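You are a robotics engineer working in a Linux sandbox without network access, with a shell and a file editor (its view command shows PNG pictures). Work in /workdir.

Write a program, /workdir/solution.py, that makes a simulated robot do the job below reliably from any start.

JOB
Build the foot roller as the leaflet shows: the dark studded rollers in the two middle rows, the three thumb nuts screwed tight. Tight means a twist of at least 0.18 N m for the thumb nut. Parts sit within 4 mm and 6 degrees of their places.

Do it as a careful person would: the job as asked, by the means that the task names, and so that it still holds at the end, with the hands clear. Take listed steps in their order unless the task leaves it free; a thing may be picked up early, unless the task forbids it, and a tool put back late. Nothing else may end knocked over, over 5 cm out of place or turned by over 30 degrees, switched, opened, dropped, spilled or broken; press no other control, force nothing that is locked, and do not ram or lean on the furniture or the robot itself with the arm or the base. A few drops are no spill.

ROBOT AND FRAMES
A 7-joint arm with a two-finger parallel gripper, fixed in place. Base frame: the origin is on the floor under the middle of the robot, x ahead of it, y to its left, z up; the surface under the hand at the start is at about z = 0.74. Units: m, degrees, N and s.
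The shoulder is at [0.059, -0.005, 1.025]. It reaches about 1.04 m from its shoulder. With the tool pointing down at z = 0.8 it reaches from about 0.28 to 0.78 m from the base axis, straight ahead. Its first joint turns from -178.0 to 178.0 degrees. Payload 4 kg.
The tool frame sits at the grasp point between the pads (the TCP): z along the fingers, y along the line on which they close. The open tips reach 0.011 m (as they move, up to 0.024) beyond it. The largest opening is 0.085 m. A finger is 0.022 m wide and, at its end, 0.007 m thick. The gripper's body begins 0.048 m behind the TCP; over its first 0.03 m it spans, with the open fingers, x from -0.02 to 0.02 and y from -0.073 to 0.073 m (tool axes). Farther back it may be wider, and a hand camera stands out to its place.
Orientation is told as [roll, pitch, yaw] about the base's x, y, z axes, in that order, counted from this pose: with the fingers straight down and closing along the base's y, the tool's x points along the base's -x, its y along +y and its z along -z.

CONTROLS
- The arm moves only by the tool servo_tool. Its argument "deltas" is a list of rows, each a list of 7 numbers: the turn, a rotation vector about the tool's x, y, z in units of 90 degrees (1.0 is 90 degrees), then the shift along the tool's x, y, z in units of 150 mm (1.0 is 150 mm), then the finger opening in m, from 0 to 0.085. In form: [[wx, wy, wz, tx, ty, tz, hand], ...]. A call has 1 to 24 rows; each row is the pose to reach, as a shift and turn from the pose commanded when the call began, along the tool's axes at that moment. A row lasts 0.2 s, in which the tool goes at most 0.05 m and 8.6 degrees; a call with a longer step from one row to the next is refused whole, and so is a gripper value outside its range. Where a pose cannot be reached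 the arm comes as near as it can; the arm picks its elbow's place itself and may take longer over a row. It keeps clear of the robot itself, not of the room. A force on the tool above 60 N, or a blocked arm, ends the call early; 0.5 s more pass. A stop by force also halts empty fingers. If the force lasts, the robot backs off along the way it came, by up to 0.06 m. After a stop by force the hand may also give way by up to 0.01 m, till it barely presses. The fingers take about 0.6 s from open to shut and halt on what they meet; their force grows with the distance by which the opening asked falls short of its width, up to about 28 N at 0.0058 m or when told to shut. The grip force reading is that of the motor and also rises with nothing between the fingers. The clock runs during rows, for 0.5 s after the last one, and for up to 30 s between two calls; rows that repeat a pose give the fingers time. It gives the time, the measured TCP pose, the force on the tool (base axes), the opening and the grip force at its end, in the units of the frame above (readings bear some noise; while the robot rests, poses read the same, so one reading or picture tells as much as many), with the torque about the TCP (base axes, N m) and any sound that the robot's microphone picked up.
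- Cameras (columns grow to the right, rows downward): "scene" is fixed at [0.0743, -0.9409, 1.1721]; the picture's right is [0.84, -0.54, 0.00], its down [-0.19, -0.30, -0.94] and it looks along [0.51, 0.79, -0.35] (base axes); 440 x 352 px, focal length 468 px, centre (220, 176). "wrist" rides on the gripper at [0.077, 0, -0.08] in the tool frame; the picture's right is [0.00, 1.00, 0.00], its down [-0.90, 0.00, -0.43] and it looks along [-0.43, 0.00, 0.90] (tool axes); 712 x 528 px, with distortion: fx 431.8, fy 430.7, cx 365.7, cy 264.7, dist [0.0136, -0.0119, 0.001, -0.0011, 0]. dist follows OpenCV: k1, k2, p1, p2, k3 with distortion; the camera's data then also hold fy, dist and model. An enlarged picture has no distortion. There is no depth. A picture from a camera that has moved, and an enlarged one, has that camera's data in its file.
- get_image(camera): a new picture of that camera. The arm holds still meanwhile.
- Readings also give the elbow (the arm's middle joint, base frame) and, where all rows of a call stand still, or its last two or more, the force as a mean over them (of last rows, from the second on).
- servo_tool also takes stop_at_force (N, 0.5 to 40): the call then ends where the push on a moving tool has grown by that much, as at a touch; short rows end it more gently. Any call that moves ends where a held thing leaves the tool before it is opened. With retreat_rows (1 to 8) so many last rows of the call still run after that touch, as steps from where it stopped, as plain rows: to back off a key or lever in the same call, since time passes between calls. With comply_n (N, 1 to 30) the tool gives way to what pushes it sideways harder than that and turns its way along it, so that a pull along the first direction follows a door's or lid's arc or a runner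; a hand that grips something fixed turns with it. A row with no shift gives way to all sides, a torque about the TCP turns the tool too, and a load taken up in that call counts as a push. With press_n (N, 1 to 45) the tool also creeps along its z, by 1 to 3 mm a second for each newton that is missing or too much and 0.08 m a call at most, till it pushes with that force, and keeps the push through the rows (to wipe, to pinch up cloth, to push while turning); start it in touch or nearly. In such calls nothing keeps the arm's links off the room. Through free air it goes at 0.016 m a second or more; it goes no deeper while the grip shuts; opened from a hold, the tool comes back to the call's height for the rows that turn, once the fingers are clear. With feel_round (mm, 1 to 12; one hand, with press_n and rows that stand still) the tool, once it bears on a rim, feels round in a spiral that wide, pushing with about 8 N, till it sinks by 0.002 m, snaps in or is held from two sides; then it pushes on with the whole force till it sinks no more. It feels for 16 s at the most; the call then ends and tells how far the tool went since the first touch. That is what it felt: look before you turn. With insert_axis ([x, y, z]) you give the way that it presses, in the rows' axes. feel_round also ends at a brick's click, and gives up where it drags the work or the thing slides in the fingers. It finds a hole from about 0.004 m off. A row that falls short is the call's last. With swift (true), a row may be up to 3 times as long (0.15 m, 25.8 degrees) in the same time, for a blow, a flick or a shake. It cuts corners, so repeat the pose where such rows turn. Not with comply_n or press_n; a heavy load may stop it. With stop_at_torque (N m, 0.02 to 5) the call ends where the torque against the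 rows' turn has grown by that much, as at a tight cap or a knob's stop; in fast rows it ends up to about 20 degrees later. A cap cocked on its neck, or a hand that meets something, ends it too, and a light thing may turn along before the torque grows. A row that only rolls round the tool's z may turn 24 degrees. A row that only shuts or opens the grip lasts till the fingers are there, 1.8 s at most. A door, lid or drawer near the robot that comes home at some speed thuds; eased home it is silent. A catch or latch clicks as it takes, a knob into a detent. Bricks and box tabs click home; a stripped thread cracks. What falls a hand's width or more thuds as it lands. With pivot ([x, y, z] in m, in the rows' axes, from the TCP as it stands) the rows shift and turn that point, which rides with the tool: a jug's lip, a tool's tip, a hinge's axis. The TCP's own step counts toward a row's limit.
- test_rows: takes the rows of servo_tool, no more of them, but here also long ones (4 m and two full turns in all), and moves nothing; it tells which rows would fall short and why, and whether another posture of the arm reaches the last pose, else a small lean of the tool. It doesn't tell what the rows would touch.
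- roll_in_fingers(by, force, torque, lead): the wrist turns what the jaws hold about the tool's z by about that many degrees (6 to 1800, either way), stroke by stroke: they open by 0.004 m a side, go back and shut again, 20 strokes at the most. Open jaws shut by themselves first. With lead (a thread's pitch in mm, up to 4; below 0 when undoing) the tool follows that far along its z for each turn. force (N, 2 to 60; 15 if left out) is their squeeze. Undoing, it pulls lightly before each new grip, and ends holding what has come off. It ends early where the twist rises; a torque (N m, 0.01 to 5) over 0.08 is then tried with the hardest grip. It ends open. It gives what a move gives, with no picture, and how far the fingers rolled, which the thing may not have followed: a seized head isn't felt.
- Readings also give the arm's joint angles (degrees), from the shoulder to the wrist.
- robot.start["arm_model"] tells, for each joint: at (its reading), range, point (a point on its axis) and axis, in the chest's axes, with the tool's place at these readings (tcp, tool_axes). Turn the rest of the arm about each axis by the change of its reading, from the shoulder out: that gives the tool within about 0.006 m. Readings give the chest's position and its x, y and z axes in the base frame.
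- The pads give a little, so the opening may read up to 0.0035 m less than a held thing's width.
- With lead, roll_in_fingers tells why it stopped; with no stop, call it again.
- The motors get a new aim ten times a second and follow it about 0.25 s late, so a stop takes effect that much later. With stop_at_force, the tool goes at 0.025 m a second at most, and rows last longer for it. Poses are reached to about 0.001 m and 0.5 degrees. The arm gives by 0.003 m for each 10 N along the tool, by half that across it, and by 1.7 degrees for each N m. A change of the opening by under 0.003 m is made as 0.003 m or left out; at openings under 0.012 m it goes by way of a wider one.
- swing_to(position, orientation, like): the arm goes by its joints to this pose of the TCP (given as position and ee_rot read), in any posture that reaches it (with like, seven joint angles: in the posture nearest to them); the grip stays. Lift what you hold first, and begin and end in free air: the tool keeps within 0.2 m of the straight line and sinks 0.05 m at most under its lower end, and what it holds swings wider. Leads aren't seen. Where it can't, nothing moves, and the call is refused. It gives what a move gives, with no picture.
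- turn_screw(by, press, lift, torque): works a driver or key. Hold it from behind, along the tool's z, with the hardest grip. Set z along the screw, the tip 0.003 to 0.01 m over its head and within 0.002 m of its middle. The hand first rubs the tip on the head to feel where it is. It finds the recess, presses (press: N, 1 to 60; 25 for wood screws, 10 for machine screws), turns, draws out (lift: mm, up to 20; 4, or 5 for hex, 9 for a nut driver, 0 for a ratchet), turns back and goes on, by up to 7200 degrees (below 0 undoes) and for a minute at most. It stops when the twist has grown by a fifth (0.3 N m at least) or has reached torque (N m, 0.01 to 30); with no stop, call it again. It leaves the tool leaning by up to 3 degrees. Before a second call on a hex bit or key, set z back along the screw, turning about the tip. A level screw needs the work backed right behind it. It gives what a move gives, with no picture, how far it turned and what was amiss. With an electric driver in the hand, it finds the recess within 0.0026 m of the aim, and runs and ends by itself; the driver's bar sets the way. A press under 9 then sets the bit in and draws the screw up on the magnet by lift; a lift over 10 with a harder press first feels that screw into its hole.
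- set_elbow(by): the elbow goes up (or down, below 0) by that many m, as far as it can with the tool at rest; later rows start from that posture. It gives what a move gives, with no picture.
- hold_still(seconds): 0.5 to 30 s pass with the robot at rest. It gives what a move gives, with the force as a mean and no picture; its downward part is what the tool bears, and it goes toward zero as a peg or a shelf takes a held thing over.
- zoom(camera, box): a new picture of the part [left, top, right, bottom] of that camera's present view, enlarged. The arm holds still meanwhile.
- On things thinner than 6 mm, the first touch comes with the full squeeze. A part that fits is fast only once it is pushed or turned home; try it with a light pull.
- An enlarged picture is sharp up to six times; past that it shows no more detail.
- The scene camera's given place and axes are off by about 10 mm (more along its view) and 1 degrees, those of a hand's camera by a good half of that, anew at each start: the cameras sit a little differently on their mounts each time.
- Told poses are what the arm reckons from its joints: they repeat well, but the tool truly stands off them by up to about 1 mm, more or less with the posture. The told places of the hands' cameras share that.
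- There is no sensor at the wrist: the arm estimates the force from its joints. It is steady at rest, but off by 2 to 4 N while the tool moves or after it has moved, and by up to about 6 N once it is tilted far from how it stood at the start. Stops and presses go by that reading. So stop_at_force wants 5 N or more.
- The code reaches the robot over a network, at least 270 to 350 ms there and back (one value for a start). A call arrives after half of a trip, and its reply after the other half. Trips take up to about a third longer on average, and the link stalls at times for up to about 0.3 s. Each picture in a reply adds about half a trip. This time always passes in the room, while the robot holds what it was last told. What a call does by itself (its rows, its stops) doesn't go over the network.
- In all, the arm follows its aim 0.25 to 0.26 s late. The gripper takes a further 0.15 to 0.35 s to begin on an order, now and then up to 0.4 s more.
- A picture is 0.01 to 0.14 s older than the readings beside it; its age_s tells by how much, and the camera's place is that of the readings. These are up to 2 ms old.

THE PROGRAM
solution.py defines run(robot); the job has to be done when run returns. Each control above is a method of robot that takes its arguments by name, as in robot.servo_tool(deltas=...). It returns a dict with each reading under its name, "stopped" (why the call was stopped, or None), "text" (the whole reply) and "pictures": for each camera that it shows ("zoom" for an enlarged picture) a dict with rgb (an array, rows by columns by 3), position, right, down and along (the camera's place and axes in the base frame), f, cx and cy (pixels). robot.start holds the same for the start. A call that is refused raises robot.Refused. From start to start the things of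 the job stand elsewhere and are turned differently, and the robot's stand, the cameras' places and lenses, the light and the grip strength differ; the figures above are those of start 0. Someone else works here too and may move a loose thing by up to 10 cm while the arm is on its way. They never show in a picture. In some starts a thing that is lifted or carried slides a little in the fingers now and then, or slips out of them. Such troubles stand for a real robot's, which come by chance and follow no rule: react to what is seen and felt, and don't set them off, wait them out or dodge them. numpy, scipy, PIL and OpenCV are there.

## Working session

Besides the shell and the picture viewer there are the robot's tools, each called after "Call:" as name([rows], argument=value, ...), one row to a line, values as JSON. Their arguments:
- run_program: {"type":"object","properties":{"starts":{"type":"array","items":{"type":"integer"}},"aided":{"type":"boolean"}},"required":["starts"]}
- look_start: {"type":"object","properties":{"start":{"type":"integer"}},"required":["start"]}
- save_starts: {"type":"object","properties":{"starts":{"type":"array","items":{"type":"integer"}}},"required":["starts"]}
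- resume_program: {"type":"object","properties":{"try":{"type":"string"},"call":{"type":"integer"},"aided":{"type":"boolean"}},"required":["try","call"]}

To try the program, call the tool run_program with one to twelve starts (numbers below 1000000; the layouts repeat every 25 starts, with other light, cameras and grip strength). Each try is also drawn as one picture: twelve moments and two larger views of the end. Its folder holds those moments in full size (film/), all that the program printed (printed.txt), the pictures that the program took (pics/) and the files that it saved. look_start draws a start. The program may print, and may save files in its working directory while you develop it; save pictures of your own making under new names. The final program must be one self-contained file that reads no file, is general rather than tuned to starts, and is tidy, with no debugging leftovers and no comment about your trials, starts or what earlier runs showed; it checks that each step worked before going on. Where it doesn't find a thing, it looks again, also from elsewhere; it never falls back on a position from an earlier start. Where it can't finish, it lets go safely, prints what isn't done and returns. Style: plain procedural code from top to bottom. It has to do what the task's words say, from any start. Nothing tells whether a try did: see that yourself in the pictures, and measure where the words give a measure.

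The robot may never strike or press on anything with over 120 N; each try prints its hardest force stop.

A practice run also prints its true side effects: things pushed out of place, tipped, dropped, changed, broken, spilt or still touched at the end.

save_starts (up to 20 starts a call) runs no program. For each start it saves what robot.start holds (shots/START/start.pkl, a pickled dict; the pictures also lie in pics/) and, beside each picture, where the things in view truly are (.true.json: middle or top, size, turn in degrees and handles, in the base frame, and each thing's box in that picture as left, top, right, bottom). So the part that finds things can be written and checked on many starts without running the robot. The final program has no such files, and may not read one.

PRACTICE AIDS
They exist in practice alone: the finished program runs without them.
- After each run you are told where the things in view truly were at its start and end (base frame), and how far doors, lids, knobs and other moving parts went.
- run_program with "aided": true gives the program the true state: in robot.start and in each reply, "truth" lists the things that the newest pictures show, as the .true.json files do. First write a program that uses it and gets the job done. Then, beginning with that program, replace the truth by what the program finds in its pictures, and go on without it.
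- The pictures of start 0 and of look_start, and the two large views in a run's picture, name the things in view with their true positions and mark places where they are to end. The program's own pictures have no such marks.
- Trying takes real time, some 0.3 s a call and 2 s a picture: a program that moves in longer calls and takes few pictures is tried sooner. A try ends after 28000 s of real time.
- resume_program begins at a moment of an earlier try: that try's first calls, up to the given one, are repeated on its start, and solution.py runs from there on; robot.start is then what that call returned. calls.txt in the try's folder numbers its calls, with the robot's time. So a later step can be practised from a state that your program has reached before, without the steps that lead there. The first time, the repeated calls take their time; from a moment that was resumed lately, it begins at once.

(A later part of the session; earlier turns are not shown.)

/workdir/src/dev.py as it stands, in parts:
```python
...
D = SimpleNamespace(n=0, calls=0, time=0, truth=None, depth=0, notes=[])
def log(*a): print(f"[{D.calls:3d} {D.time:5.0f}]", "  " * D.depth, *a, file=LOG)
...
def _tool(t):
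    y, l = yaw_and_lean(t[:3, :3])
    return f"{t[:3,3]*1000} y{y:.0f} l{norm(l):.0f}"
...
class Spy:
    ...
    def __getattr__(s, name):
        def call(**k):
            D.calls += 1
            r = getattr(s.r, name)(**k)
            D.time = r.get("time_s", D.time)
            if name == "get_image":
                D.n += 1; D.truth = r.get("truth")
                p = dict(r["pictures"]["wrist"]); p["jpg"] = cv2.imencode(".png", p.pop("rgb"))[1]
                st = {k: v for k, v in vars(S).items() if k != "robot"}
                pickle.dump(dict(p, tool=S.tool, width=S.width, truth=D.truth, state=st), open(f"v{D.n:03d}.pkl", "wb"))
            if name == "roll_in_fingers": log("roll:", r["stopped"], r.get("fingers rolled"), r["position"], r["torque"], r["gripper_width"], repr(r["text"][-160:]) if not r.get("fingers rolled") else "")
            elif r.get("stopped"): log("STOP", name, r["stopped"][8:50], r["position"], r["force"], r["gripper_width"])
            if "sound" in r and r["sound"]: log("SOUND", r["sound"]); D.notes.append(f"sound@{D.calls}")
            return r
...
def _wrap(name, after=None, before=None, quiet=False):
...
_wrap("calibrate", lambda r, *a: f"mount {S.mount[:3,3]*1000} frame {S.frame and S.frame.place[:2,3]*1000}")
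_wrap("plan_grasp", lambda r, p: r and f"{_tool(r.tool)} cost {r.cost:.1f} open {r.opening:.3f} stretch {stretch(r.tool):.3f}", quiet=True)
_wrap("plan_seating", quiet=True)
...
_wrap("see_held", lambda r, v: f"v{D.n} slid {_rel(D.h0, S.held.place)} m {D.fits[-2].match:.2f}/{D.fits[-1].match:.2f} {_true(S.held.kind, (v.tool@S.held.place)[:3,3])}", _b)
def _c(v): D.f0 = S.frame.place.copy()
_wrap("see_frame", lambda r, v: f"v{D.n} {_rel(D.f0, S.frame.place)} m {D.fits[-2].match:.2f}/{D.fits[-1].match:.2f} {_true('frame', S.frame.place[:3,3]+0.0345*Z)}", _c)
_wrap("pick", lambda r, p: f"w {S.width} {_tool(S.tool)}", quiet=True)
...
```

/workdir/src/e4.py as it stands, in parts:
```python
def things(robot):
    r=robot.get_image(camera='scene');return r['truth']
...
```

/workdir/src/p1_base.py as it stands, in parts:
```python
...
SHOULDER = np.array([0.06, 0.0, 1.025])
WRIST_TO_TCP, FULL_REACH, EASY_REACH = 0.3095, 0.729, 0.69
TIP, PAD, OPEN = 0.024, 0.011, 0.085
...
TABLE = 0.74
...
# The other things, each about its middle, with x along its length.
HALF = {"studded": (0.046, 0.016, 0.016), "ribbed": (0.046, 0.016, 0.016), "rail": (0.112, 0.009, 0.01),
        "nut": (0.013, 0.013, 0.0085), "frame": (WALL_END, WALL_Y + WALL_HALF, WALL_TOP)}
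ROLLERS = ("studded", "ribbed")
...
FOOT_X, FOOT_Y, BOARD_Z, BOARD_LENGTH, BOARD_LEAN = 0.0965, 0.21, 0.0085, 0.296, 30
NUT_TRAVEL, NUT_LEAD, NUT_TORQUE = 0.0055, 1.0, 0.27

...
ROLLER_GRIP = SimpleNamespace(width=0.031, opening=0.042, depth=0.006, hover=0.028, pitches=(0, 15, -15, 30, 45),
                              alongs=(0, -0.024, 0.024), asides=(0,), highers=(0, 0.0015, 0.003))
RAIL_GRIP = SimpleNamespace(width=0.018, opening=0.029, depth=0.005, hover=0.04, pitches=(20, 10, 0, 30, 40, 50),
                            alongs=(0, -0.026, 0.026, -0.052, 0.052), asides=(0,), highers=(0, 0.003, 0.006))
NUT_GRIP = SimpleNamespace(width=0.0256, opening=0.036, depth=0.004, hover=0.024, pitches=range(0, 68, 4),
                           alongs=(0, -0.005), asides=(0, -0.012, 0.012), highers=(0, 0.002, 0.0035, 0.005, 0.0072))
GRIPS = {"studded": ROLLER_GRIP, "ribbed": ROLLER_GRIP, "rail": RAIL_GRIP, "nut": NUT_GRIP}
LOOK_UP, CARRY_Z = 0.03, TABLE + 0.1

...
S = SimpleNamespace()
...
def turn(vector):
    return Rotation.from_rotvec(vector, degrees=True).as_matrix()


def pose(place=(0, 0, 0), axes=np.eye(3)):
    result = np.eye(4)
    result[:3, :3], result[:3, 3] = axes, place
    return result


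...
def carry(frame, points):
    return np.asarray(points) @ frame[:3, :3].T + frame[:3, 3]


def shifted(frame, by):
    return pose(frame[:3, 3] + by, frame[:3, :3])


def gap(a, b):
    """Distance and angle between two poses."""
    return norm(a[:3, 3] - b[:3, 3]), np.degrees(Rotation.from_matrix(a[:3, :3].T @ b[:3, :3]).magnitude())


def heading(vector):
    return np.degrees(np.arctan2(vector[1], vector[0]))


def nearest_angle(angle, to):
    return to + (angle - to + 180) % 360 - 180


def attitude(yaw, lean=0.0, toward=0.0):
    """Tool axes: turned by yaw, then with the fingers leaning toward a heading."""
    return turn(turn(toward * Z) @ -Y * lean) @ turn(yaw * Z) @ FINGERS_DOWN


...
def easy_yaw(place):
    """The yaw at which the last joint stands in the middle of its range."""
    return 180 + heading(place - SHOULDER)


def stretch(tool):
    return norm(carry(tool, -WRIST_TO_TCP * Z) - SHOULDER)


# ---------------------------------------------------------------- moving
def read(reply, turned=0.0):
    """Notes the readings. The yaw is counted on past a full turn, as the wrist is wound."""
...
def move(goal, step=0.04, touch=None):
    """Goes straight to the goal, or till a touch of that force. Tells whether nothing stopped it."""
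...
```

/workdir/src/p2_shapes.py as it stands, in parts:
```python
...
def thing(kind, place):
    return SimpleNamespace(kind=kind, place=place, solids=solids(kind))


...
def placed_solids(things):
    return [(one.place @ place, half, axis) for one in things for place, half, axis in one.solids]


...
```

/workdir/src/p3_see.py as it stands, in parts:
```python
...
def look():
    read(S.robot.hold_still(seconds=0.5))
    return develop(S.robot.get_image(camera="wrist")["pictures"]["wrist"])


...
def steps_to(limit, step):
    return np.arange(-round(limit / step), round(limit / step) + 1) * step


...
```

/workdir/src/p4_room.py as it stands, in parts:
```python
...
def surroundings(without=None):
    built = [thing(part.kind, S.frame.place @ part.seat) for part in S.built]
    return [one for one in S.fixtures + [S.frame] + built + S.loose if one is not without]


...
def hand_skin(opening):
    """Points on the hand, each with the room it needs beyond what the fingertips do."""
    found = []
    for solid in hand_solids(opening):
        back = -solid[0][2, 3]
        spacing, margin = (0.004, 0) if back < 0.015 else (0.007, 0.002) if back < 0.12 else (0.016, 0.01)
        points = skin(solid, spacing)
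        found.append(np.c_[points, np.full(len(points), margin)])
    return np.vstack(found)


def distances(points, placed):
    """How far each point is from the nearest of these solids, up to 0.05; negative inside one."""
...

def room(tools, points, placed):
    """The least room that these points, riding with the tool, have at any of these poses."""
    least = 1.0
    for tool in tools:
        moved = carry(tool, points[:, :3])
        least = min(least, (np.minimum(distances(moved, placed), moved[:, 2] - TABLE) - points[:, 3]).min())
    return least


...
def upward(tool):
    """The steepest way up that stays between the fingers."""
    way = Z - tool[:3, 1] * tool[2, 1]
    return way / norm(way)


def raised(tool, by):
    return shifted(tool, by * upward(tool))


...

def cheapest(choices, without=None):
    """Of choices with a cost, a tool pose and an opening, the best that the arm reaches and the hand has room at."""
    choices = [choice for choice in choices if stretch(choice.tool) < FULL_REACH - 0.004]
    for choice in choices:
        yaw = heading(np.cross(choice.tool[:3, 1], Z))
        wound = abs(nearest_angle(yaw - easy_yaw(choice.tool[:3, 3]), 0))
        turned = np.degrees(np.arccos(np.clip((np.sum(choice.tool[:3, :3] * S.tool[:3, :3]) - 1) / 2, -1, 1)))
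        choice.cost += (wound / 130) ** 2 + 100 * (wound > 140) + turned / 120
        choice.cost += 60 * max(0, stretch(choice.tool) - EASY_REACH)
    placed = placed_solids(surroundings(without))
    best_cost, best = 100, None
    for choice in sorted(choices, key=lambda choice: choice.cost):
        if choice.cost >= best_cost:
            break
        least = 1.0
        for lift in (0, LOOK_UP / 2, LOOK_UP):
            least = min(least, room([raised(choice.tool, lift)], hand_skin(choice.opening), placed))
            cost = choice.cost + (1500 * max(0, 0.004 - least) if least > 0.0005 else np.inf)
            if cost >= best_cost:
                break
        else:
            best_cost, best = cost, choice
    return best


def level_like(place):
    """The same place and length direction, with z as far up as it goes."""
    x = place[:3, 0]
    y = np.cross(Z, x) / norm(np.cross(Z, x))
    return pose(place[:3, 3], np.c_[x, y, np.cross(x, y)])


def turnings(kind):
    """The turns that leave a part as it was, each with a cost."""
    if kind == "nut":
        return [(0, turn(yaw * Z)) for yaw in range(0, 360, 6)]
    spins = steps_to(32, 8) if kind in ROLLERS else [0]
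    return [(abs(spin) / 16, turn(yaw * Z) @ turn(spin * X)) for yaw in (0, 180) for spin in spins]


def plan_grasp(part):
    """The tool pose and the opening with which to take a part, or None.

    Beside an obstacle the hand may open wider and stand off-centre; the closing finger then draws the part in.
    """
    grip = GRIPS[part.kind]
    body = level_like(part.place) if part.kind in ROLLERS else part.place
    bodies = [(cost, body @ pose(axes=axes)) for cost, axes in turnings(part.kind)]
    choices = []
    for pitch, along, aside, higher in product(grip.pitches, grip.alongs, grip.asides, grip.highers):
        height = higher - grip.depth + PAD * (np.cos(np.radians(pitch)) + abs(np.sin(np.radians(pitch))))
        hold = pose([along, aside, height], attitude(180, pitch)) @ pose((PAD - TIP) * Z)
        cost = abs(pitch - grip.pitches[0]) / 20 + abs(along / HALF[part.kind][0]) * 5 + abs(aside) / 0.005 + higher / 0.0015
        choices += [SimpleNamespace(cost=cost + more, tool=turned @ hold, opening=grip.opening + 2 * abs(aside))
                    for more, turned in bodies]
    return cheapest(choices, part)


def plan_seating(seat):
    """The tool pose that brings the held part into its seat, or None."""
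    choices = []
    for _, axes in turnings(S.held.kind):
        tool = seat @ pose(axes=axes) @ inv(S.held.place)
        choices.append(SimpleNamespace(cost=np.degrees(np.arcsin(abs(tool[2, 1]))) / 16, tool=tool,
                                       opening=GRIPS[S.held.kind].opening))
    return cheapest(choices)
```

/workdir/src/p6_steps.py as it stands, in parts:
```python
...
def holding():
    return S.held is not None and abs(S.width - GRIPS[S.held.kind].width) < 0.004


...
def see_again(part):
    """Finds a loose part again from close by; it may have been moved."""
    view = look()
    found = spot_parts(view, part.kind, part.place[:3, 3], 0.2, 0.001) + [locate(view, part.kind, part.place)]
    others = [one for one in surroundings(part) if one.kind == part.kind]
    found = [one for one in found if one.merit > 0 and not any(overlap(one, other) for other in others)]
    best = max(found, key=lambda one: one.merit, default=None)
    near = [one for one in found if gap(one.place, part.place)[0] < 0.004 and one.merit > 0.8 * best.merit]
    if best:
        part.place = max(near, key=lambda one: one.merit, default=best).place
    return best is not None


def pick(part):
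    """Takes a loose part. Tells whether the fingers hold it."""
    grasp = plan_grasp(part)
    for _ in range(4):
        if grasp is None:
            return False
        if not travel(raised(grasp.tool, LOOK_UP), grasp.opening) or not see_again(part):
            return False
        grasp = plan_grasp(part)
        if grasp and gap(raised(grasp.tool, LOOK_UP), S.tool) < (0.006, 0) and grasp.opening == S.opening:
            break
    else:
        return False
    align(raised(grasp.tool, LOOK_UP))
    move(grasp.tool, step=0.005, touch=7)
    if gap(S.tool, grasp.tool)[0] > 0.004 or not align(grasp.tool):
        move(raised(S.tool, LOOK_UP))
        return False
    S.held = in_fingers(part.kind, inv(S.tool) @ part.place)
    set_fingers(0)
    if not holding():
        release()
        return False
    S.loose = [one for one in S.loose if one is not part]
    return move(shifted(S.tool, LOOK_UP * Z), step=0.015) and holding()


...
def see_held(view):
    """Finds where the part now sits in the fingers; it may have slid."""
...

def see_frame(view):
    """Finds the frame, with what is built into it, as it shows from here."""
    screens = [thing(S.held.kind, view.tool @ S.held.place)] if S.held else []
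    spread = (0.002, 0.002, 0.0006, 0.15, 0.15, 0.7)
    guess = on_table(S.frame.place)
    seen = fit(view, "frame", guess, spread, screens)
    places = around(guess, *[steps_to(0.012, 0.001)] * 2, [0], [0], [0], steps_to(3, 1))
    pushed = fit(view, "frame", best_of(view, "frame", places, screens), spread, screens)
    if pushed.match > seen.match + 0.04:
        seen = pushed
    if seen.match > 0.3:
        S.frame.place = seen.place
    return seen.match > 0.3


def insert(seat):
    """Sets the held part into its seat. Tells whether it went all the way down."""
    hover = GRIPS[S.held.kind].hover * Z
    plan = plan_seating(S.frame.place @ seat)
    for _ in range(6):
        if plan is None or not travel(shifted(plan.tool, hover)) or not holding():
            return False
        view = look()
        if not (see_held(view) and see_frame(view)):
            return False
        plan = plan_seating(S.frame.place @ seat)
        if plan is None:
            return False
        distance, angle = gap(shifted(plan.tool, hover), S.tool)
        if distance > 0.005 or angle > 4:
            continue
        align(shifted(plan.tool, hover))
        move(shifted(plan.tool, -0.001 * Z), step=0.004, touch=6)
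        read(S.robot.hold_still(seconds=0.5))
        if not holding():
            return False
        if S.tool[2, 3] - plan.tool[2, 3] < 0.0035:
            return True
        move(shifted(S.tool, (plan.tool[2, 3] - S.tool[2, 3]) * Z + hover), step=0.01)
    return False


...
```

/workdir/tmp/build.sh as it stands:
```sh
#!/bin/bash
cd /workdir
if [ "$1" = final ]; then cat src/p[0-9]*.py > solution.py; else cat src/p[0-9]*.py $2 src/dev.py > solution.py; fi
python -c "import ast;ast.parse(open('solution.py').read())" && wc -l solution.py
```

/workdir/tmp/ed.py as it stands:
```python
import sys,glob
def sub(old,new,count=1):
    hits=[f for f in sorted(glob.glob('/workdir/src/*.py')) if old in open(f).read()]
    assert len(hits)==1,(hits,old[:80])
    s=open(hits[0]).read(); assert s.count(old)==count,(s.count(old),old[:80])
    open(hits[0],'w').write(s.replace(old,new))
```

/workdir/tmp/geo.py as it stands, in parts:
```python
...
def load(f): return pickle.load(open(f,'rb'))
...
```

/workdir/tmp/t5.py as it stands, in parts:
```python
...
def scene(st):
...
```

```bash
cd /workdir && python - <<'E'
exec(open('/workdir/tmp/ed.py').read())
sub('"rail": (0.112, 0.009, 0.01)','"rail": (0.111, 0.009, 0.01)')
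sub('''def stretch(tool):
    return norm(carry(tool, -WRIST_TO_TCP * Z) - SHOULDER)
''','''def stretch(tool):
    """The wrist's distance from the shoulder, for one or many poses of the tool."""
    return norm(tool[..., :3, 3] - WRIST_TO_TCP * tool[..., :3, 2] - SHOULDER, axis=-1)
''')
sub('''    return np.degrees(np.arctan2(vector[1], vector[0]))''','''    return np.degrees(np.arctan2(vector[..., 1], vector[..., 0]))''')
sub('''def room(tools, points, placed):
    """The least room that these points, riding with the tool, have at any of these poses."""
    least = 1.0
    for tool in tools:
        moved = carry(tool, points[:, :3])
        least = min(least, (np.minimum(distances(moved, placed), moved[:, 2] - TABLE) - points[:, 3]).min())
    return least
''','''def clearances(points, placed):
    return np.minimum(distances(points, placed), points[:, 2] - TABLE)


def room(tools, points, placed):
    """The least room that these points, riding with the tool, have at any of these poses."""
    return min((clearances(carry(tool, points[:, :3]), placed) - points[:, 3]).min() for tool in tools)
''')
sub('''    """The steepest way up that stays between the fingers."""
    way = Z - tool[:3, 1] * tool[2, 1]
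    return way / norm(way)
''','''    """The steepest way up that stays between the fingers, for one or many poses of the tool."""
    way = Z - tool[..., :3, 1] * tool[..., 2:3, 1]
    return way / (norm(way, axis=-1, keepdims=True) + 1e-9)
''')
s=open('src/p4_room.py').read()
a=s.index('def cheapest');b=s.index('def level_like')
s=s[:a]+'''def cheapest(tools, costs, openings, without=None):
    """Of tool poses, each with a cost and an opening, the best that the arm reaches and the hand has room at."""
    wound = abs(nearest_angle(heading(np.cross(tools[:, :3, 1], Z)) - easy_yaw(tools[:, :3, 3]), 0))
    turned = np.degrees(np.arccos((((tools[:, :3, :3] * S.tool[:3, :3]).sum((1, 2)) - 1) / 2).clip(-1, 1)))
    costs = costs + (wound / 130) ** 2 + turned / 120 + 60 * (stretch(tools) - EASY_REACH).clip(0)
    possible = (wound < 140) & (stretch(tools) < FULL_REACH - 0.004)
    tools, costs, openings = tools[possible], costs[possible], openings[possible]
    placed = placed_solids(surroundings(without))
    least = np.full(len(tools), 0.004)
    while len(tools):
        best = (costs + 1500 * (0.004 - least)).argmin()
        points, lifts = hand_skin(openings[best]), (0, LOOK_UP / 2, LOOK_UP)
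        rooms = np.array([clearances(carry(raised(tools[best], lift), points[:, :3]), placed) - points[:, 3]
                          for lift in lifts])
        if rooms.min() > least[best] - 1e-5:
            return SimpleNamespace(tool=tools[best], opening=openings[best])
        # The tightest point of this pose is tried on all others at once.
        lift, point = np.unravel_index(rooms.argmin(), rooms.shape)
        same = openings == openings[best]
        there = tools[same, :3] @ np.r_[points[point, :3], 1] + lifts[lift] * upward(tools[same])
        least[same] = np.minimum(least[same], clearances(there, placed) - points[point, 3])
        tools, costs, openings, least = [values[least > 0.0005] for values in (tools, costs, openings, least)]
    return None


'''+s[b:]
a=s.index('def turnings')
s=s[:a]+'''def turnings(kind):
    """The turns that leave a part as it was."""
    if kind == "nut":
        return np.array([pose(axes=turn(yaw * Z)) for yaw in range(0, 360, 6)])
    spins = steps_to(32, 8) if kind in ROLLERS else [0]
    return np.array([pose(axes=turn(yaw * Z) @ turn(spin * X)) for yaw in (0, 180) for spin in spins])


def sideways_lean(tools):
    return np.degrees(np.arcsin(abs(tools[..., 2, 1]).clip(0, 1)))


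def plan_grasp(part):
    """The tool pose and the opening with which to take a part, or None.

    Beside an obstacle the hand may open wider and stand off-centre, or lean sideways; the closing fingers then
    draw the part in.
    """
    grip = GRIPS[part.kind]
    bodies = (level_like(part.place) if part.kind in ROLLERS else part.place) @ turnings(part.kind)
    tools, costs, openings = [], [], []
    for pitch, roll, along, aside, higher in product(grip.pitches, grip.rolls, grip.alongs, grip.asides, grip.highers):
        height = higher - grip.depth + PAD * (np.cos(np.radians(pitch)) + abs(np.sin(np.radians(pitch))))
        tools.append(bodies @ pose(axes=turn(roll * X)) @ pose([along, aside, height], attitude(180, pitch))
                     @ pose((PAD - TIP) * Z))
        costs.append(abs(pitch - grip.pitches[0]) / 20 + sideways_lean(bodies) / 16 + abs(roll) / 2
                     + 5 * abs(along) / HALF[part.kind][0] + abs(aside) / 0.005 + higher / 0.0015)
        openings.append(np.full(len(bodies), grip.opening + 2 * abs(aside)))
    return cheapest(*map(np.concatenate, (tools, costs, openings)), part)


def plan_seating(seat):
    """The tool pose that brings the held part into its seat, or None."""
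    tools = seat @ turnings(S.held.kind) @ inv(S.held.place)
    return cheapest(tools, sideways_lean(tools) / 16, np.full(len(tools), GRIPS[S.held.kind].opening))
'''
open('src/p4_room.py','w').write(s)
sub("alongs=(0, -0.024, 0.024), asides=(0,),","rolls=(0,), alongs=(0, -0.024, 0.024), asides=(0,),")
sub("alongs=(0, -0.026, 0.026, -0.052, 0.052), asides=(0,),","rolls=(0,), alongs=(0, -0.026, 0.026, -0.052, 0.052), asides=(0,),")
sub("alongs=(0, -0.005), asides","rolls=(0, -8, 8, -16, 16), alongs=(0, -0.005), asides")
sub("""    view = look()
    see_frame(view)
    place = S.frame.place @ seat
""","""    view = look()
    see_frame(view, thing(kind, S.frame.place @ seat))
    place = S.frame.place @ seat
""")
sub('''def see_frame(view):
    """Finds the frame, with what is built into it, as it shows from here."""
    screens = [thing(S.held.kind, view.tool @ S.held.place)] if S.held else []
''','''def see_frame(view, *screens):
    """Finds the frame, with what is built into it, as it shows from here behind these things."""
''')
sub("see_held(view) and see_frame(view)","see_held(view) and see_frame(view, thing(S.held.kind, S.tool @ S.held.place))")
sub("gap(raised(grasp.tool, LOOK_UP), S.tool) < (0.006, 0) and","near(raised(grasp.tool, LOOK_UP), S.tool, 0.006, 8) and")
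sub('''def heading(vector):''','''def near(a, b, distance, angle):
    return gap(a, b)[0] < distance and gap(a, b)[1] < angle


def heading(vector):''')
sub("""    near = [one for one in found if gap(one.place, part.place)[0] < 0.004 and one.merit > 0.8 * best.merit]
    if best:
        part.place = max(near,""","""    unmoved = [one for one in found if gap(one.place, part.place)[0] < 0.004 and one.merit > 0.8 * best.merit]
    if best:
        part.place = max(unmoved,""")
sub('''_wrap("plan_grasp", lambda r, p: r and f"{_tool(r.tool)} cost {r.cost:.1f} open''','''_wrap("plan_grasp", lambda r, p: r and f"{_tool(r.tool)} open''')
sub("def _c(v): D.f0","def _c(v, *a): D.f0")
sub('''_wrap("see_frame", lambda r, v: f''','''_wrap("see_frame", lambda r, v, *a: f''')
E
grep -n "heading(" src/*.py | grep -v "def heading" | cut -c1-150; cat tmp/t5.py
```

```text
src/p1_base.py:130:    return heading((turn(-lean) @ axes @ FINGERS_DOWN)[:, 0]), lean
src/p1_base.py:135:    return 180 + heading(place - SHOULDER)
src/p1_base.py:204:    like = [-heading(goal[:3, 3] - SHOULDER), 25, 0, 80, 0, 45, 0]
src/p2_shapes.py:56:    place = pose([0, *np.add(start, end) / 2], turn(heading(span) * X))
src/p4_room.py:105:    wound = abs(nearest_angle(heading(np.cross(tools[:, :3, 1], Z)) - easy_yaw(tools[:, :3, 3]), 0))
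src/p5_find.py:11:    return pose([*place[:2, 3], TABLE], turn(nearest_angle(2 * heading(place[:3, 0]), 0) / 2 * Z))
exec(open('/workdir/tmp/off.py').read())
import json
def scene(st):
    TT=true_things(json.load(open(f'shots/{st}/pics/000_scene.true.json'))['things'])
    d=pickle.load(open(f'shots/{st}/start.pkl','rb'))
    for t in true_things(json.load(open(f'shots/{st}/pics/000_wrist.true.json'))['things']):
        if not any(t.kind==u.kind and gap(t.place,u.place)[0]<.005 for u in TT):TT.append(t)
    S.frame=[t for t in TT if t.kind=='frame'][0];S.built=[];S.held=None
    Ls=[t for t in TT if t.kind=='leaflet'];Rs=np.array([t.place[:3,3] for t in TT if t.kind in ROLLERS]);L=Ls[0].place if Ls else pose(Rs.mean(0)+[.2325,-.29,0])
    L=pose([L[0,3]+.002,L[1,3],TABLE],turn(Z*heading(L[:3,0])))
    S.fixtures=[thing('leaflet',L)]+[tray(pose(carry(L,[-.2345,s*.29,0]),L[:3,:3]),.135,.13) for s in(-1,1)]
    S.loose=[t for t in TT if t.kind in GRIPS]
    for t in S.loose:
        t.place[2,3]=resting_heights(t.kind,t.place[:3,3])[0]
        if t.kind=='nut':t.place[:3,:3]=np.eye(3)
if __name__=='__main__':
  for st in map(int,sys.argv[1:]):
    scene(st);t0=time.time();out=[];n=len(S.loose)
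    for kind,seat,yaw in STEPS:
        c=[p for p in S.loose if p.kind==kind]
        if not c: continue
        p=c[0];seat=pose(seat,turn(yaw*Z))
        S.tool=pose([.6,-.1,1],attitude(180));G=plan_grasp(p);g=G and G.tool
        if g is None: out.append(f'NOGRASP {kind}{p.place[:2,3]}');S.loose.remove(p) if 0 else S.loose.pop([q is p for q in S.loose].index(True));continue
        r=room([g],hand_skin(G.opening),placed_solids(surroundings(p)))
        S.loose=[q for q in S.loose if q is not p];S.tool=g;S.held=thing(kind,inv(g)@p.place)
        S.held.place[1,3]=0;s=plan_seating(S.frame.place@seat);s=s and [s.tool]
        y,l=yaw_and_lean(g[:3,:3]);lo=carry(g,hand_skin(.04)[:,:3])[:,2].min()-p.place[2,3]
        if s is None: out.append(f'NOSEAT {kind}');continue
        r2=room([s[0]],hand_skin(GRIPS[kind].opening),placed_solids(surroundings()))
        if (kind=='nut' and (norm(l)>50 or r<.003 or lo>-.001 or G.opening>.04)) or r<.002 or r2<.002 : out.append(f'{kind[:3]}({p.place[0,3]:.2f},{p.place[1,3]:.2f}) y{y:.0f} l{norm(l):.0f} r{r*1000:.1f} t{lo*1000:.1f} s{stretch(g):.3f} o{G.opening:.2f}|y{yaw_and_lean(s[0][:3,:3])[0]:.0f} r{r2*1000:.1f}')
        S.built.append(SimpleNamespace(kind=kind,seat=seat))
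    print(st,n,round(time.time()-t0),'; '.join(out))
```

```bash
cd /workdir && python tmp/t5.py $(seq 0 24) 2>&1 | cut -c1-330; tmp/build.sh
```

```text
0 14 1 nut(0.72,-0.45) y168 l24 r3.5 t1.0 s0.684 o0.04|y170 r12.1
1 14 1 nut(0.76,-0.68) y138 l56 r4.5 t-4.0 s0.712 o0.04|y137 r4.6
2 14 1 
3 14 2 nut(0.90,-0.44) y156 l56 r4.5 t-4.0 s0.686 o0.04|y156 r7.7
4 14 2 nut(0.86,-0.44) y174 l52 r4.5 t-4.0 s0.686 o0.04|y174 r9.8
5 14 1 
6 14 2 nut(0.57,-0.34) y120 l0 r3.5 t1.0 s0.617 o0.04|y119 r9.5
7 14 1 nut(0.69,-0.52) y150 l24 r3.5 t1.0 s0.687 o0.04|y149 r9.8; nut(0.76,-0.53) y150 l36 r3.5 t1.0 s0.688 o0.04|y149 r10.4
8 14 1 nut(0.73,-0.49) y150 l28 r3.5 t1.0 s0.677 o0.04|y150 r10.4
9 14 1 nut(0.85,-0.36) y-168 l60 r3.8 t-4.0 s0.674 o0.04|y-171 r9.6; nut(0.90,-0.42) y162 l52 r4.5 t-4.0 s0.689 o0.04|y159 r8.0
10 14 1 nut(0.52,-0.48) y126 l0 r3.5 t1.0 s0.670 o0.04|y129 r9.5
11 14 1 nut(0.90,-0.36) y-168 l60 r4.5 t-4.0 s0.724 o0.06|y-170 r9.0
12 14 1 nut(0.67,-0.45) y174 l16 r3.5 t1.0 s0.688 o0.04|y175 r12.5
13 14 2 NOGRASP nut[ 0.87 -0.46]
14 14 1 nut(0.64,-0.60) y108 l32 r3.5 t1.0 s0.684 o0.04|y110 r9.5; nut(0.84,-0.52) y150 l52 r4.5 t-4.0 s0.688 o0.04|y152 r7.2
15 14 2 nut(0.83,-0.54) y144 l52 r4.5 t-4.0 s0.690 o0.04|y144 r6.3; nut(0.83,-0.39) y-162 l60 r2.4 t-4.0 s0.703 o0.04|y-162 r8.2
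16 14 1 nut(0.67,-0.45) y120 l16 r3.5 t1.0 s0.676 o0.04|y124 r9.5; nut(0.75,-0.45) y120 l28 r3.6 t3.2 s0.694 o0.04|y124 r11.7
17 14 2 nut(0.62,-0.25) y180 l0 r3.5 t1.0 s0.620 o0.04|y180 r13.1
18 14 1 
19 14 1 nut(0.85,-0.56) y144 l56 r4.5 t-4.0 s0.708 o0.04|y145 r5.9
20 14 2 nut(0.70,-0.35) y174 l8 r3.5 t1.0 s0.689 o0.04|y172 r12.4; nut(0.77,-0.40) y156 l24 r3.5 t1.0 s0.688 o0.06|y154 r10.8
21 14 1 nut(0.86,-0.57) y144 l56 r4.5 t-4.0 s0.723 o0.04|y145 r5.9
22 14 1 nut(0.93,-0.37) y-174 l64 r4.5 t-4.0 s0.719 o0.04|y-178 r8.1
23 14 1 rai(0.49,-0.30) y-88 l20 r0.7 t-5.0 s0.564 o0.03|y180 r5.6; nut(0.88,-0.36) y-168 l56 r2.9 t-4.0 s0.704 o0.04|y-168 r9.2
24 14 1 nut(0.76,-0.48) y150 l28 r3.5 t1.0 s0.692 o0.04|y153 r10.4; nut(0.89,-0.37) y-168 l56 r4.5 t-4.0 s0.714 o0.04|y-171 r9.7
1228 solution.py
```

```bash
cd /workdir && cat tmp/t6.py | head -40
```

```text
src=open('/workdir/tmp/t5.py').read();exec(src[:src.index("if __name__")])
for st,xy in ((13,(.87,-.46)),(11,(.9,-.36))):
    scene(st);S.loose=[p for p in S.loose if p.kind=='nut']
    p=min(S.loose,key=lambda p:norm(p.place[:2,3]-xy));pl=placed_solids(surroundings(p))
    print(st,p.place[:3,3]*1000,'leaf',S.fixtures[0].place[:2,3],heading(S.fixtures[0].place[:3,0]))
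    for roll,aside in product((0,15,30),(0,-.012,-.017)):
        res=[];pts=hand_skin(.036+2*abs(aside))
        for yaw,pitch in product(range(-40,31,2),range(36,72,2)):
            h=-.002+PAD*(np.cos(np.radians(pitch))+np.sin(np.radians(pitch)))+abs(np.sin(np.radians(roll)))*(.024+2*abs(aside))
            t=p.place@pose(axes=turn(yaw*Z)@turn(roll*X))@pose([0,aside,h],attitude(180,pitch))@pose((PAD-TIP)*Z)
            if stretch(t)>.725:continue
            m=carry(t,pts[:,:3]);d=np.minimum(distances(m,pl),m[:,2]-TABLE)-pts[:,3]
            res.append((d.min(),yaw,pitch,stretch(t),pts[d.argmin(),:3],m[d.argmin()]))
        b=max(res,key=lambda r:r[0]);print('   roll',roll,aside,f'room {b[0]*1000:.1f} yaw {b[1]} pitch {b[2]} s {b[3]:.3f}',(b[4]*1000).round(),(b[5]*1000).round())
```

Call:
run_program(starts=[8], aided=true)

```text
start 8: the program ran to its end; ended at 1457 s after 554 calls; force stops 0; side effects: none; picture: runs/013_start8/film.png
truly, at the start (base frame, m): foot roller frame middle [0.64, -0.1, 0.774], turned -90.0 degrees; ribbed roller middle [0.552, 0.254, 0.762], turned -90.0 degrees; ribbed roller middle [0.614, 0.126, 0.762], turned -90.0 degrees; studded roller middle [0.552, 0.126, 0.762], turned -90.0 degrees; studded roller middle [0.676, 0.254, 0.762], turned -90.0 degrees; studded roller middle [0.676, 0.126, 0.762], turned -90.0 degrees; studded roller middle [0.738, 0.126, 0.762], turned -90.0 degrees; ribbed roller middle [0.614, 0.254, 0.762], turned -90.0 degrees; ribbed roller middle [0.738, 0.254, 0.762], turned -90.0 degrees; cover rail middle [0.645, -0.3, 0.762], turned -90.0 degrees; cover rail middle [0.645, -0.352, 0.762], turned -90.0 degrees; cover rail middle [0.645, -0.404, 0.762], turned -90.0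 degrees; thumb nut middle [0.386, -0.241, 0.748], turned 74.0 degrees; thumb nut middle [0.726, -0.489, 0.754], turned -26.0 degrees; thumb nut middle [0.76, -0.574, 0.748], turned -67.0 degrees; roller tray middle [0.645, 0.19, 0.748], turned -90.0 degrees
truly, at the end (base frame, m): foot roller frame middle [0.64, -0.1, 0.774], turned -90.0 degrees; ribbed roller middle [0.563, -0.16, 0.773], turned -90.0 degrees; ribbed roller middle [0.563, -0.041, 0.773], turned -90.0 degrees; studded roller middle [0.615, -0.159, 0.773], turned -90.0 degrees; studded roller middle [0.667, -0.16, 0.773], turned -90.0 degrees; studded roller middle [0.615, -0.042, 0.773], turned -90.0 degrees; studded roller middle [0.666, -0.042, 0.773], turned -90.0 degrees; ribbed roller middle [0.719, -0.16, 0.773], turned -90.0 degrees; ribbed roller middle [0.719, -0.041, 0.773], turned -90.0 degrees; cover rail middle [0.641, 0.019, 0.789], turned -90.0 degrees; cover rail middle [0.641, -0.1, 0.789], turned -90.0 degrees; cover rail middle [0.641, -0.218, 0.789], turned -90.0 degrees; thumb nut middle [0.64, 0.018, 0.807], turned 52.0 degrees; thumb nut middle [0.64, -0.1, 0.807], turned -44.0 degrees; thumb nut middle [0.64, -0.219, 0.807], turned -88.0 degrees; foot roller leaflet middle [0.877, -0.1, 0.873], turned -90.0 degrees
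The foot roller is built.
notes:  | pics 56 calls 554 cpu 65
```

```bash
cd /workdir && awk '/--- nut/{f=1} f' runs/013_start8/log.txt | cut -c1-175
```

```text
[370   628]  --- nut [  0.  119.   67.5]
[376   637]      see_again True v45 [ 388.  -241.8  748.5] err [ 2.  -0.8  0.5] (tilt 0) tool [ 388.7 -241.9  798.7] y174 l0 j[-38.  34.  -2. 113.   2.  33.  28.] 
[392   661]      see_held True v46 slid [-0.1 -0.2  0.2  0.   0.  -0. ] m 0.70/0.69 err [ 1.6 -0.1 -0.3] (tilt 1) 
[392   661]      see_frame True v46 [-0.3 -0.8  0.6 -0.  -0.1 -0.2] m 0.54/0.53 err [ 1.9 -0.2  0.3] (tilt 0) 
[398   672]    insert True [642.1  19.1 833.5] y174 l1 j[ 0. 49. -2. 72.  2. 60. -9.] off [-0.1  0.1  0.8] 
[403   678]      see_frame True v47 [ 0.   0.2  0.2 -0.   0.  -0.1] m 0.52/0.52 err [2.  0.  0.5] (tilt 0) 
[413   742]      roll: None 720.0 [0.6409, 0.0182, 0.8313] [0.11, 0.05, 0.13] 0.0384 
[418   806]      roll: None 720.0 [0.6409, 0.0184, 0.8289] [0.07, 0.0, 0.17] 0.0384 
[423   869]      roll: None 720.0 [0.6408, 0.0185, 0.8266] [0.09, -0.02, 0.15] 0.0384 
[428   896]      roll: the twist at the wrist rose to the torque asked for 12.0 [0.6429, 0.018, 0.828] [0.03, 0.11, 0.01] 0.0384 
[429   898]    tighten True  
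[431   899]      see_frame True v48 [-0.4 -0.4 -0.2  0.   0.1  0.1] m 0.57/0.57 err [ 1.6 -0.4  0.3] (tilt 0) 
[431   899]    sits_right True [ 0.3 -0.3  1.3 -0.4 -0.  -0. ] m 0.63 err [1.9 0.6 0.3] (tilt 0) 
[431   899]  --- nut [ 0.   0.  67.5]
[437   910]      see_again True v49 [ 727.4 -489.6  755.2] err [ 1.4 -0.6  1.2] (tilt 0) tool [ 721.6 -487.1  812.1] y150 l28 j[-37.  66.   1.  45.  -7.  41.  12.] 
[450   931]      see_held True v50 slid [ 0.  -0.2  0.1 -0.  -0.1 -0. ] m 0.55/0.56 err [ 1.3  0.5 -0.6] (tilt 0) 
[450   931]      see_frame True v50 [ 0.7  0.9 -0.1  0.2 -0.   0.1] m 0.52/0.52 err [2.2 0.5 0.2] (tilt 0) 
[455   940]      STOP servo_tool in row 9: the force on the tool changed by [0.637, -0.0969, 0.8439] [-1.1, 0.0, 1.6] 0.0256
[456   941]    insert True [637.2 -97.  844.4] y150 l28 j[ 11.  38.  21. 105.  -3.  14. -24.] off [-0.2 -0.1  3.2] 
[461   949]      see_frame True v51 [-0.  -0.7  0.  -0.1 -0.  -0.2] m 0.50/0.50 err [ 2.2 -0.2  0.2] (tilt 0) 
[471  1014]      roll: None 720.0 [0.6409, -0.1005, 0.8318] [-0.12, 0.08, 0.04] 0.0384 
[476  1077]      roll: None 720.0 [0.6413, -0.0997, 0.8293] [-0.12, 0.03, 0.16] 0.0384 
[481  1141]      roll: None 720.0 [0.6407, -0.0992, 0.8274] [-0.05, 0.07, 0.17] 0.0384 
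[486  1167]      roll: the twist at the wrist rose to the torque asked for 11.0 [0.6424, -0.1006, 0.8283] [-0.17, 0.09, 0.13] 0.0384 
[487  1169]    tighten True  
[489  1170]      see_frame True v52 [-0.1  0.1 -0.1  0.1  0.1 -0. ] m 0.50/0.50 err [ 2.1 -0.1  0.1] (tilt 0) 
[489  1170]    sits_right True [ 0.5 -0.5  1.9 -0.5 -0.3 -0. ] m 0.70 err [ 2.1 -0.3  0.1] (tilt 0) 
[489  1170]  --- nut [   0.  -119.    67.5]
[495  1181]      see_again True v53 [ 760.  -572.9  748.9] err [-0.   1.1  0.9] (tilt 0) tool [ 753.2 -569.3  799.8] y144 l44 j[-41.  72.  -1.  44.  -7.  20.  10.] 
[511  1207]      see_held True v54 slid [ 1.1 -0.1  0.2  0.   0.2 -0. ] m 0.62/0.62 err [1.5 0.2 1. ] (tilt 0) 
[511  1207]      see_frame True v54 [ 0.2  1.   0.5 -0.2  0.   0.2] m 0.54/0.54 err [2.4 0.9 0.6] (tilt 0) 
[517  1218]    insert True [ 632.7 -211.9  834.8] y144 l44 j[  2.  42.  21. 115. -20. -16.  -6.] off [-1.3 -0.1  1.2] 
[522  1226]      see_frame True v55 [ 0.2 -0.7 -0.4 -0.1  0.1 -0.1] m 0.54/0.54 err [2.6 0.3 0.1] (tilt 0) 
[532  1289]      roll: None 720.0 [0.6414, -0.2188, 0.8316] [-0.11, -0.15, 0.12] 0.0384 
[537  1353]      roll: None 720.0 [0.6412, -0.2187, 0.8299] [0.12, -0.07, 0.25] 0.0384 
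[541  1416]      roll: None 720.0 [0.6415, -0.2183, 0.8282] [0.14, 0.0, 0.19] 0.0384 
[546  1442]      roll: the twist at the wrist rose to the torque asked for 11.0 [0.6426, -0.2193, 0.8281] [0.03, 0.01, 0.21] 0.0384 
[547  1444]    tighten True  
[549  1446]      see_frame True v56 [-0.1  0.5  0.2  0.1  0.   0.2] m 0.58/0.58 err [2.5 0.8 0.3] (tilt 0) 
[549  1446]    sits_right True [-0.4 -0.9  1.3 -0.3  0.2 -0. ] m 0.67 err [2.7 0.8 0.4] (tilt 0) 
```

View /workdir/runs/013_start8/film.png

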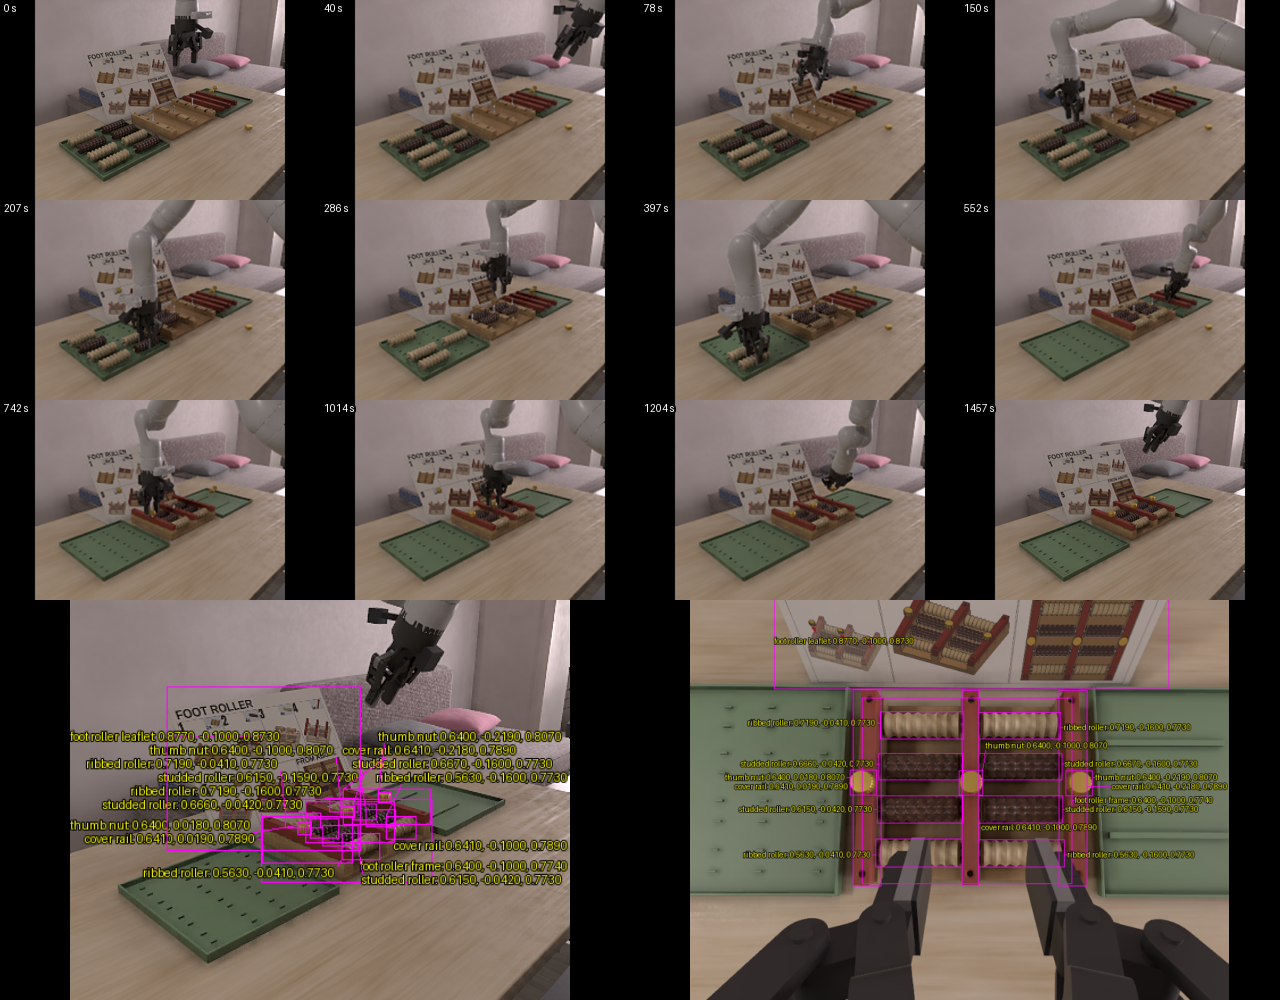

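```bash
cd /workdir && cat > tmp/t6.py <<'E'
src=open('/workdir/tmp/t5.py').read();exec(src[:src.index("if __name__")])
for st,xy in ((13,(.87,-.46)),):
    scene(st);S.loose=[p for p in S.loose if p.kind=='nut']
    p=min(S.loose,key=lambda p:norm(p.place[:2,3]-xy));pl=placed_solids(surroundings(p))
    print(st,p.place[:3,3]*1000,'leaf',S.fixtures[0].place[:2,3],heading(S.fixtures[0].place[:3,0]))
    for op,aside,along,roll in product((.032,.036),(0,-.006,-.012),(0,-.005),(0,8)):
        res=[];pts=hand_skin(op+2*abs(aside))
        for yaw,pitch in product(range(-20,21,2),range(48,76,2)):
            h=-.004+PAD*(np.cos(np.radians(pitch))+np.sin(np.radians(pitch)))+(.002 if roll else 0)
            t=p.place@pose(axes=turn(yaw*Z)@turn(roll*X))@pose([along,aside,h],attitude(180,pitch))@pose((PAD-TIP)*Z)
            if stretch(t)>.726:continue
            m=carry(t,pts[:,:3]);d=np.minimum(distances(m,pl),m[:,2]-TABLE)-pts[:,3]
            res.append((d.min(),yaw,pitch,stretch(t),pts[d.argmin(),:3],m[d.argmin()]))
        b=max(res,key=lambda r:r[0]);print('  ',op,aside,along,roll,f'room {b[0]*1000:.1f} yaw {b[1]} pitch {b[2]} s {b[3]:.3f}',(b[4]*1000).round(),(b[5]*1000).round())
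E
python tmp/t6.py; python - <<'E'
import json
for t in json.load(open('/workdir/shots/13/pics/000_scene.true.json'))['things']:
    if 'leaf' in t['name'] or 'nut' in t['name'] or 'frame' in t['name']: print({k:t[k] for k in ('name','centre','yaw','size')})
E
```

```text
13 [ 872.  -460.   748.5] leaf [ 0.88 -0.2 ] 0.0
   0.032 0 0 0 room -1.2 yaw 4 pitch 60 s 0.725 [ -9. -60. -56.] [ 804. -404.  786.]
   0.032 0 0 8 room -1.4 yaw -2 pitch 60 s 0.720 [  9. -60. -56.] [ 819. -406.  812.]
   0.032 0 -0.005 0 room -2.7 yaw -2 pitch 60 s 0.701 [  9. -52. -53.] [ 817. -406.  800.]
   0.032 0 -0.005 8 room -1.4 yaw 0 pitch 60 s 0.724 [  9. -58. -50.] [ 817. -410.  808.]
   0.032 -0.006 0 0 room -1.4 yaw 0 pitch 60 s 0.715 [ -9. -63. -59.] [ 805. -403.  788.]
   0.032 -0.006 0 8 room -1.6 yaw -6 pitch 58 s 0.715 [  9. -63. -59.] [ 821. -406.  815.]
   0.032 -0.006 -0.005 0 room -1.5 yaw 2 pitch 60 s 0.718 [ -9. -61. -53.] [ 803. -407.  785.]
   0.032 -0.006 -0.005 8 room -1.5 yaw 0 pitch 62 s 0.724 [-54.  18. -77.] [ 762. -485.  753.]
   0.032 -0.012 0 0 room -2.2 yaw -4 pitch 62 s 0.704 [  9. -58. -58.] [ 817. -410.  801.]
   0.032 -0.012 0 8 room -1.7 yaw -10 pitch 54 s 0.716 [  9. -66. -63.] [ 824. -407.  821.]
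   0.032 -0.012 -0.005 0 room -1.1 yaw -2 pitch 60 s 0.709 [ -9. -65. -57.] [ 804. -405.  787.]
   0.032 -0.012 -0.005 8 room -0.2 yaw -2 pitch 60 s 0.724 [ -9. -64. -50.] [ 809. -412.  792.]
   0.036 0 0 0 room -1.9 yaw 4 pitch 60 s 0.725 [  9. -59. -51.] [ 817. -405.  799.]
   0.036 0 0 8 room -1.7 yaw -2 pitch 60 s 0.720 [ -9. -59. -51.] [ 814. -405.  794.]
   0.036 0 -0.005 0 room -1.8 yaw 4 pitch 60 s 0.721 [ -9. -59. -51.] [ 803. -406.  784.]
   0.036 0 -0.005 8 room -1.6 yaw 0 pitch 62 s 0.720 [  9. -57. -45.] [ 820. -410.  804.]
   0.036 -0.006 0 0 room -2.0 yaw -2 pitch 60 s 0.709 [ -9. -64. -60.] [ 806. -400.  788.]
   0.036 -0.006 0 8 room -2.1 yaw -8 pitch 58 s 0.709 [  9. -64. -60.] [ 822. -403.  816.]
   0.036 -0.006 -0.005 0 room -1.5 yaw 2 pitch 60 s 0.718 [  9. -61. -48.] [ 817. -407.  798.]
   0.036 -0.006 -0.005 8 room -1.5 yaw -4 pitch 60 s 0.714 [  9. -61. -48.] [ 822. -409.  807.]
   0.036 -0.012 0 0 room -1.4 yaw 2 pitch 62 s 0.724 [ -9. -66. -58.] [ 803. -409.  785.]
   0.036 -0.012 0 8 room -1.0 yaw -4 pitch 60 s 0.721 [ -9. -66. -58.] [ 809. -408.  796.]
   0.036 -0.012 -0.005 0 room -1.6 yaw -4 pitch 60 s 0.703 [ -9. -66. -58.] [ 805. -401.  787.]
   0.036 -0.012 -0.005 8 room -1.2 yaw -2 pitch 60 s 0.724 [ -9. -65. -52.] [ 808. -411.  793.]
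{'name': 'foot roller frame', 'centre': [0.64, -0.2, 0.774], 'yaw': -90.0, 'size': [0.261, 0.224, 0.069]}
{'name': 'thumb nut', 'centre': [0.438, -0.481, 0.748], 'yaw': 141.0, 'size': [0.026, 0.026, 0.017]}
{'name': 'thumb nut', 'centre': [0.398, -0.239, 0.748], 'yaw': 57.0, 'size': [0.026, 0.026, 0.017]}
{'name': 'thumb nut', 'centre': [0.872, -0.46, 0.748], 'yaw': -154.0, 'size': [0.026, 0.026, 0.017]}
```

```bash
cd /workdir && sed -i 's/product((.032,.036),(0,-.006,-.012),(0,-.005),(0,8))/product((.036,),(-.018,-.024,-.026),(0.005,0,-.005),(0,))/; s/pts=hand_skin(op+2\*abs(aside))/pts=hand_skin(min(.085,op+2*abs(aside)))/' tmp/t6.py && python tmp/t6.py
```

```text
13 [ 872.  -460.   748.5] leaf [ 0.88 -0.2 ] 0.0
   0.036 -0.018 0.005 0 room -1.3 yaw -6 pitch 60 s 0.708 [ -9. -62. -62.] [ 812. -409.  789.]
   0.036 -0.018 0 0 room -1.4 yaw -4 pitch 60 s 0.710 [ -9. -69. -62.] [ 806. -405.  789.]
   0.036 -0.018 -0.005 0 room -0.4 yaw 2 pitch 62 s 0.724 [  9. -68. -50.] [ 814. -412.  797.]
   0.036 -0.024 0.005 0 room -1.2 yaw -4 pitch 60 s 0.718 [  9. -72. -61.] [ 821. -409.  804.]
   0.036 -0.024 0 0 room -0.5 yaw 0 pitch 62 s 0.725 [ -3. -72. -55.] [ 811. -412.  789.]
   0.036 -0.024 -0.005 0 room -0.4 yaw 0 pitch 60 s 0.724 [  9. -72. -55.] [ 813. -412.  801.]
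   0.036 -0.026 0.005 0 room -0.2 yaw -2 pitch 60 s 0.725 [ -9. -72. -62.] [ 810. -412.  789.]
   0.036 -0.026 0 0 room -0.6 yaw -2 pitch 62 s 0.719 [  9. -73. -55.] [ 818. -411.  799.]
   0.036 -0.026 -0.005 0 room 0.7 yaw 0 pitch 60 s 0.725 [ -3. -74. -49.] [ 812. -412.  788.]
```

```bash
cd /workdir && python - <<'E'
exec(open('/workdir/tmp/ed.py').read())
sub("rolls=(0,), alongs=(0, -0.024","alongs=(0, -0.024")
sub("rolls=(0,), alongs=(0, -0.026","alongs=(0, -0.026")
sub("rolls=(0, -8, 8, -16, 16), alongs=(0, -0.005), asides=(0, -0.012, 0.012), highers","alongs=(0, -0.005), asides=(0, -0.012, 0.012, -0.026, 0.026),\n                           highers")
sub("pitches=range(0, 68, 4)","pitches=range(0, 68, 2)")
sub("for pitch, roll, along, aside, higher in product(grip.pitches, grip.rolls, grip.alongs","for pitch, along, aside, higher in product(grip.pitches, grip.alongs")
sub("""bodies @ pose(axes=turn(roll * X)) @ pose([along, aside, height], attitude(180, pitch))
                     @ pose((PAD - TIP) * Z))""","""bodies @ pose([along, aside, height], attitude(180, pitch)) @ pose((PAD - TIP) * Z))""")
sub(" / 16 + abs(roll) / 2\n"," / 16\n")
sub("grip.opening + 2 * abs(aside)))","min(OPEN, grip.opening + 2 * abs(aside))))")
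sub("stand off-centre, or lean sideways; the closing fingers then\n    draw the part in.","stand off-centre; the closing finger then draws the part in.")
sub("range(0, 360, 6)","range(0, 360, 3)")
sub("(0.007, 0.002) if back","(0.006, 0.001) if back")
sub("NUT_TRAVEL, NUT_LEAD, NUT_TORQUE = 0.0055,","NUT_TRAVEL, NUT_LEAD, NUT_TORQUE = 0.006,")
sub("""        read(S.robot.hold_still(seconds=0.5))
        if not holding():
            return False
        if S.tool[2, 3] - plan.tool[2, 3] < 0.0035:
            return True
        move(shifted(S.tool, (plan.tool[2, 3] - S.tool[2, 3]) * Z + hover), step=0.01)
""","""        move(shifted(S.tool, -PRESS * Z), step=0.002)
        proud = S.tool[2, 3] - plan.tool[2, 3]
        move(shifted(S.tool, PRESS / 2 * Z))
        if not holding():
            return False
        if proud < 0.002:
            return True
        move(shifted(S.tool, hover - proud * Z), step=0.01)
""")
sub("LOOK_UP, CARRY_Z = 0.03, TABLE + 0.1","LOOK_UP, PRESS, CARRY_Z = 0.03, 0.003, TABLE + 0.1")
sub('''            if name == "roll_in_fingers"''','''            if name == "servo_tool" and len(k["deltas"]) == 3 and abs(norm(k["deltas"][-1][3:6]) * 0.15 - PRESS) < 1e-5: log("press", r["force"], r["position"])
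            if name == "roll_in_fingers"''')
E
python tmp/t5.py 11 13 15 20 21 23 2>&1 | cut -c1-330; tmp/build.sh
```

```text
11 14 1 nut(0.90,-0.36) y-165 l62 r4.5 t-4.0 s0.724 o0.04|y-167 r8.5
13 14 2 NOGRASP nut[ 0.87 -0.46]
15 14 2 nut(0.83,-0.54) y147 l52 r4.5 t-4.0 s0.690 o0.04|y147 r6.8; nut(0.83,-0.39) y-165 l58 r1.0 t-4.0 s0.692 o0.04|y-165 r8.7
20 14 1 nut(0.70,-0.35) y177 l8 r3.5 t1.0 s0.690 o0.04|y178 r13.1; nut(0.77,-0.40) y159 l24 r3.5 t1.0 s0.690 o0.06|y160 r11.5
21 14 1 nut(0.86,-0.57) y144 l58 r4.5 t-4.0 s0.718 o0.04|y145 r5.7
23 14 1 rai(0.49,-0.30) y-88 l20 r0.7 t-5.0 s0.564 o0.03|y180 r5.6; nut(0.88,-0.36) y-168 l58 r4.4 t-4.0 s0.702 o0.04|y-168 r9.1
1230 solution.py
```

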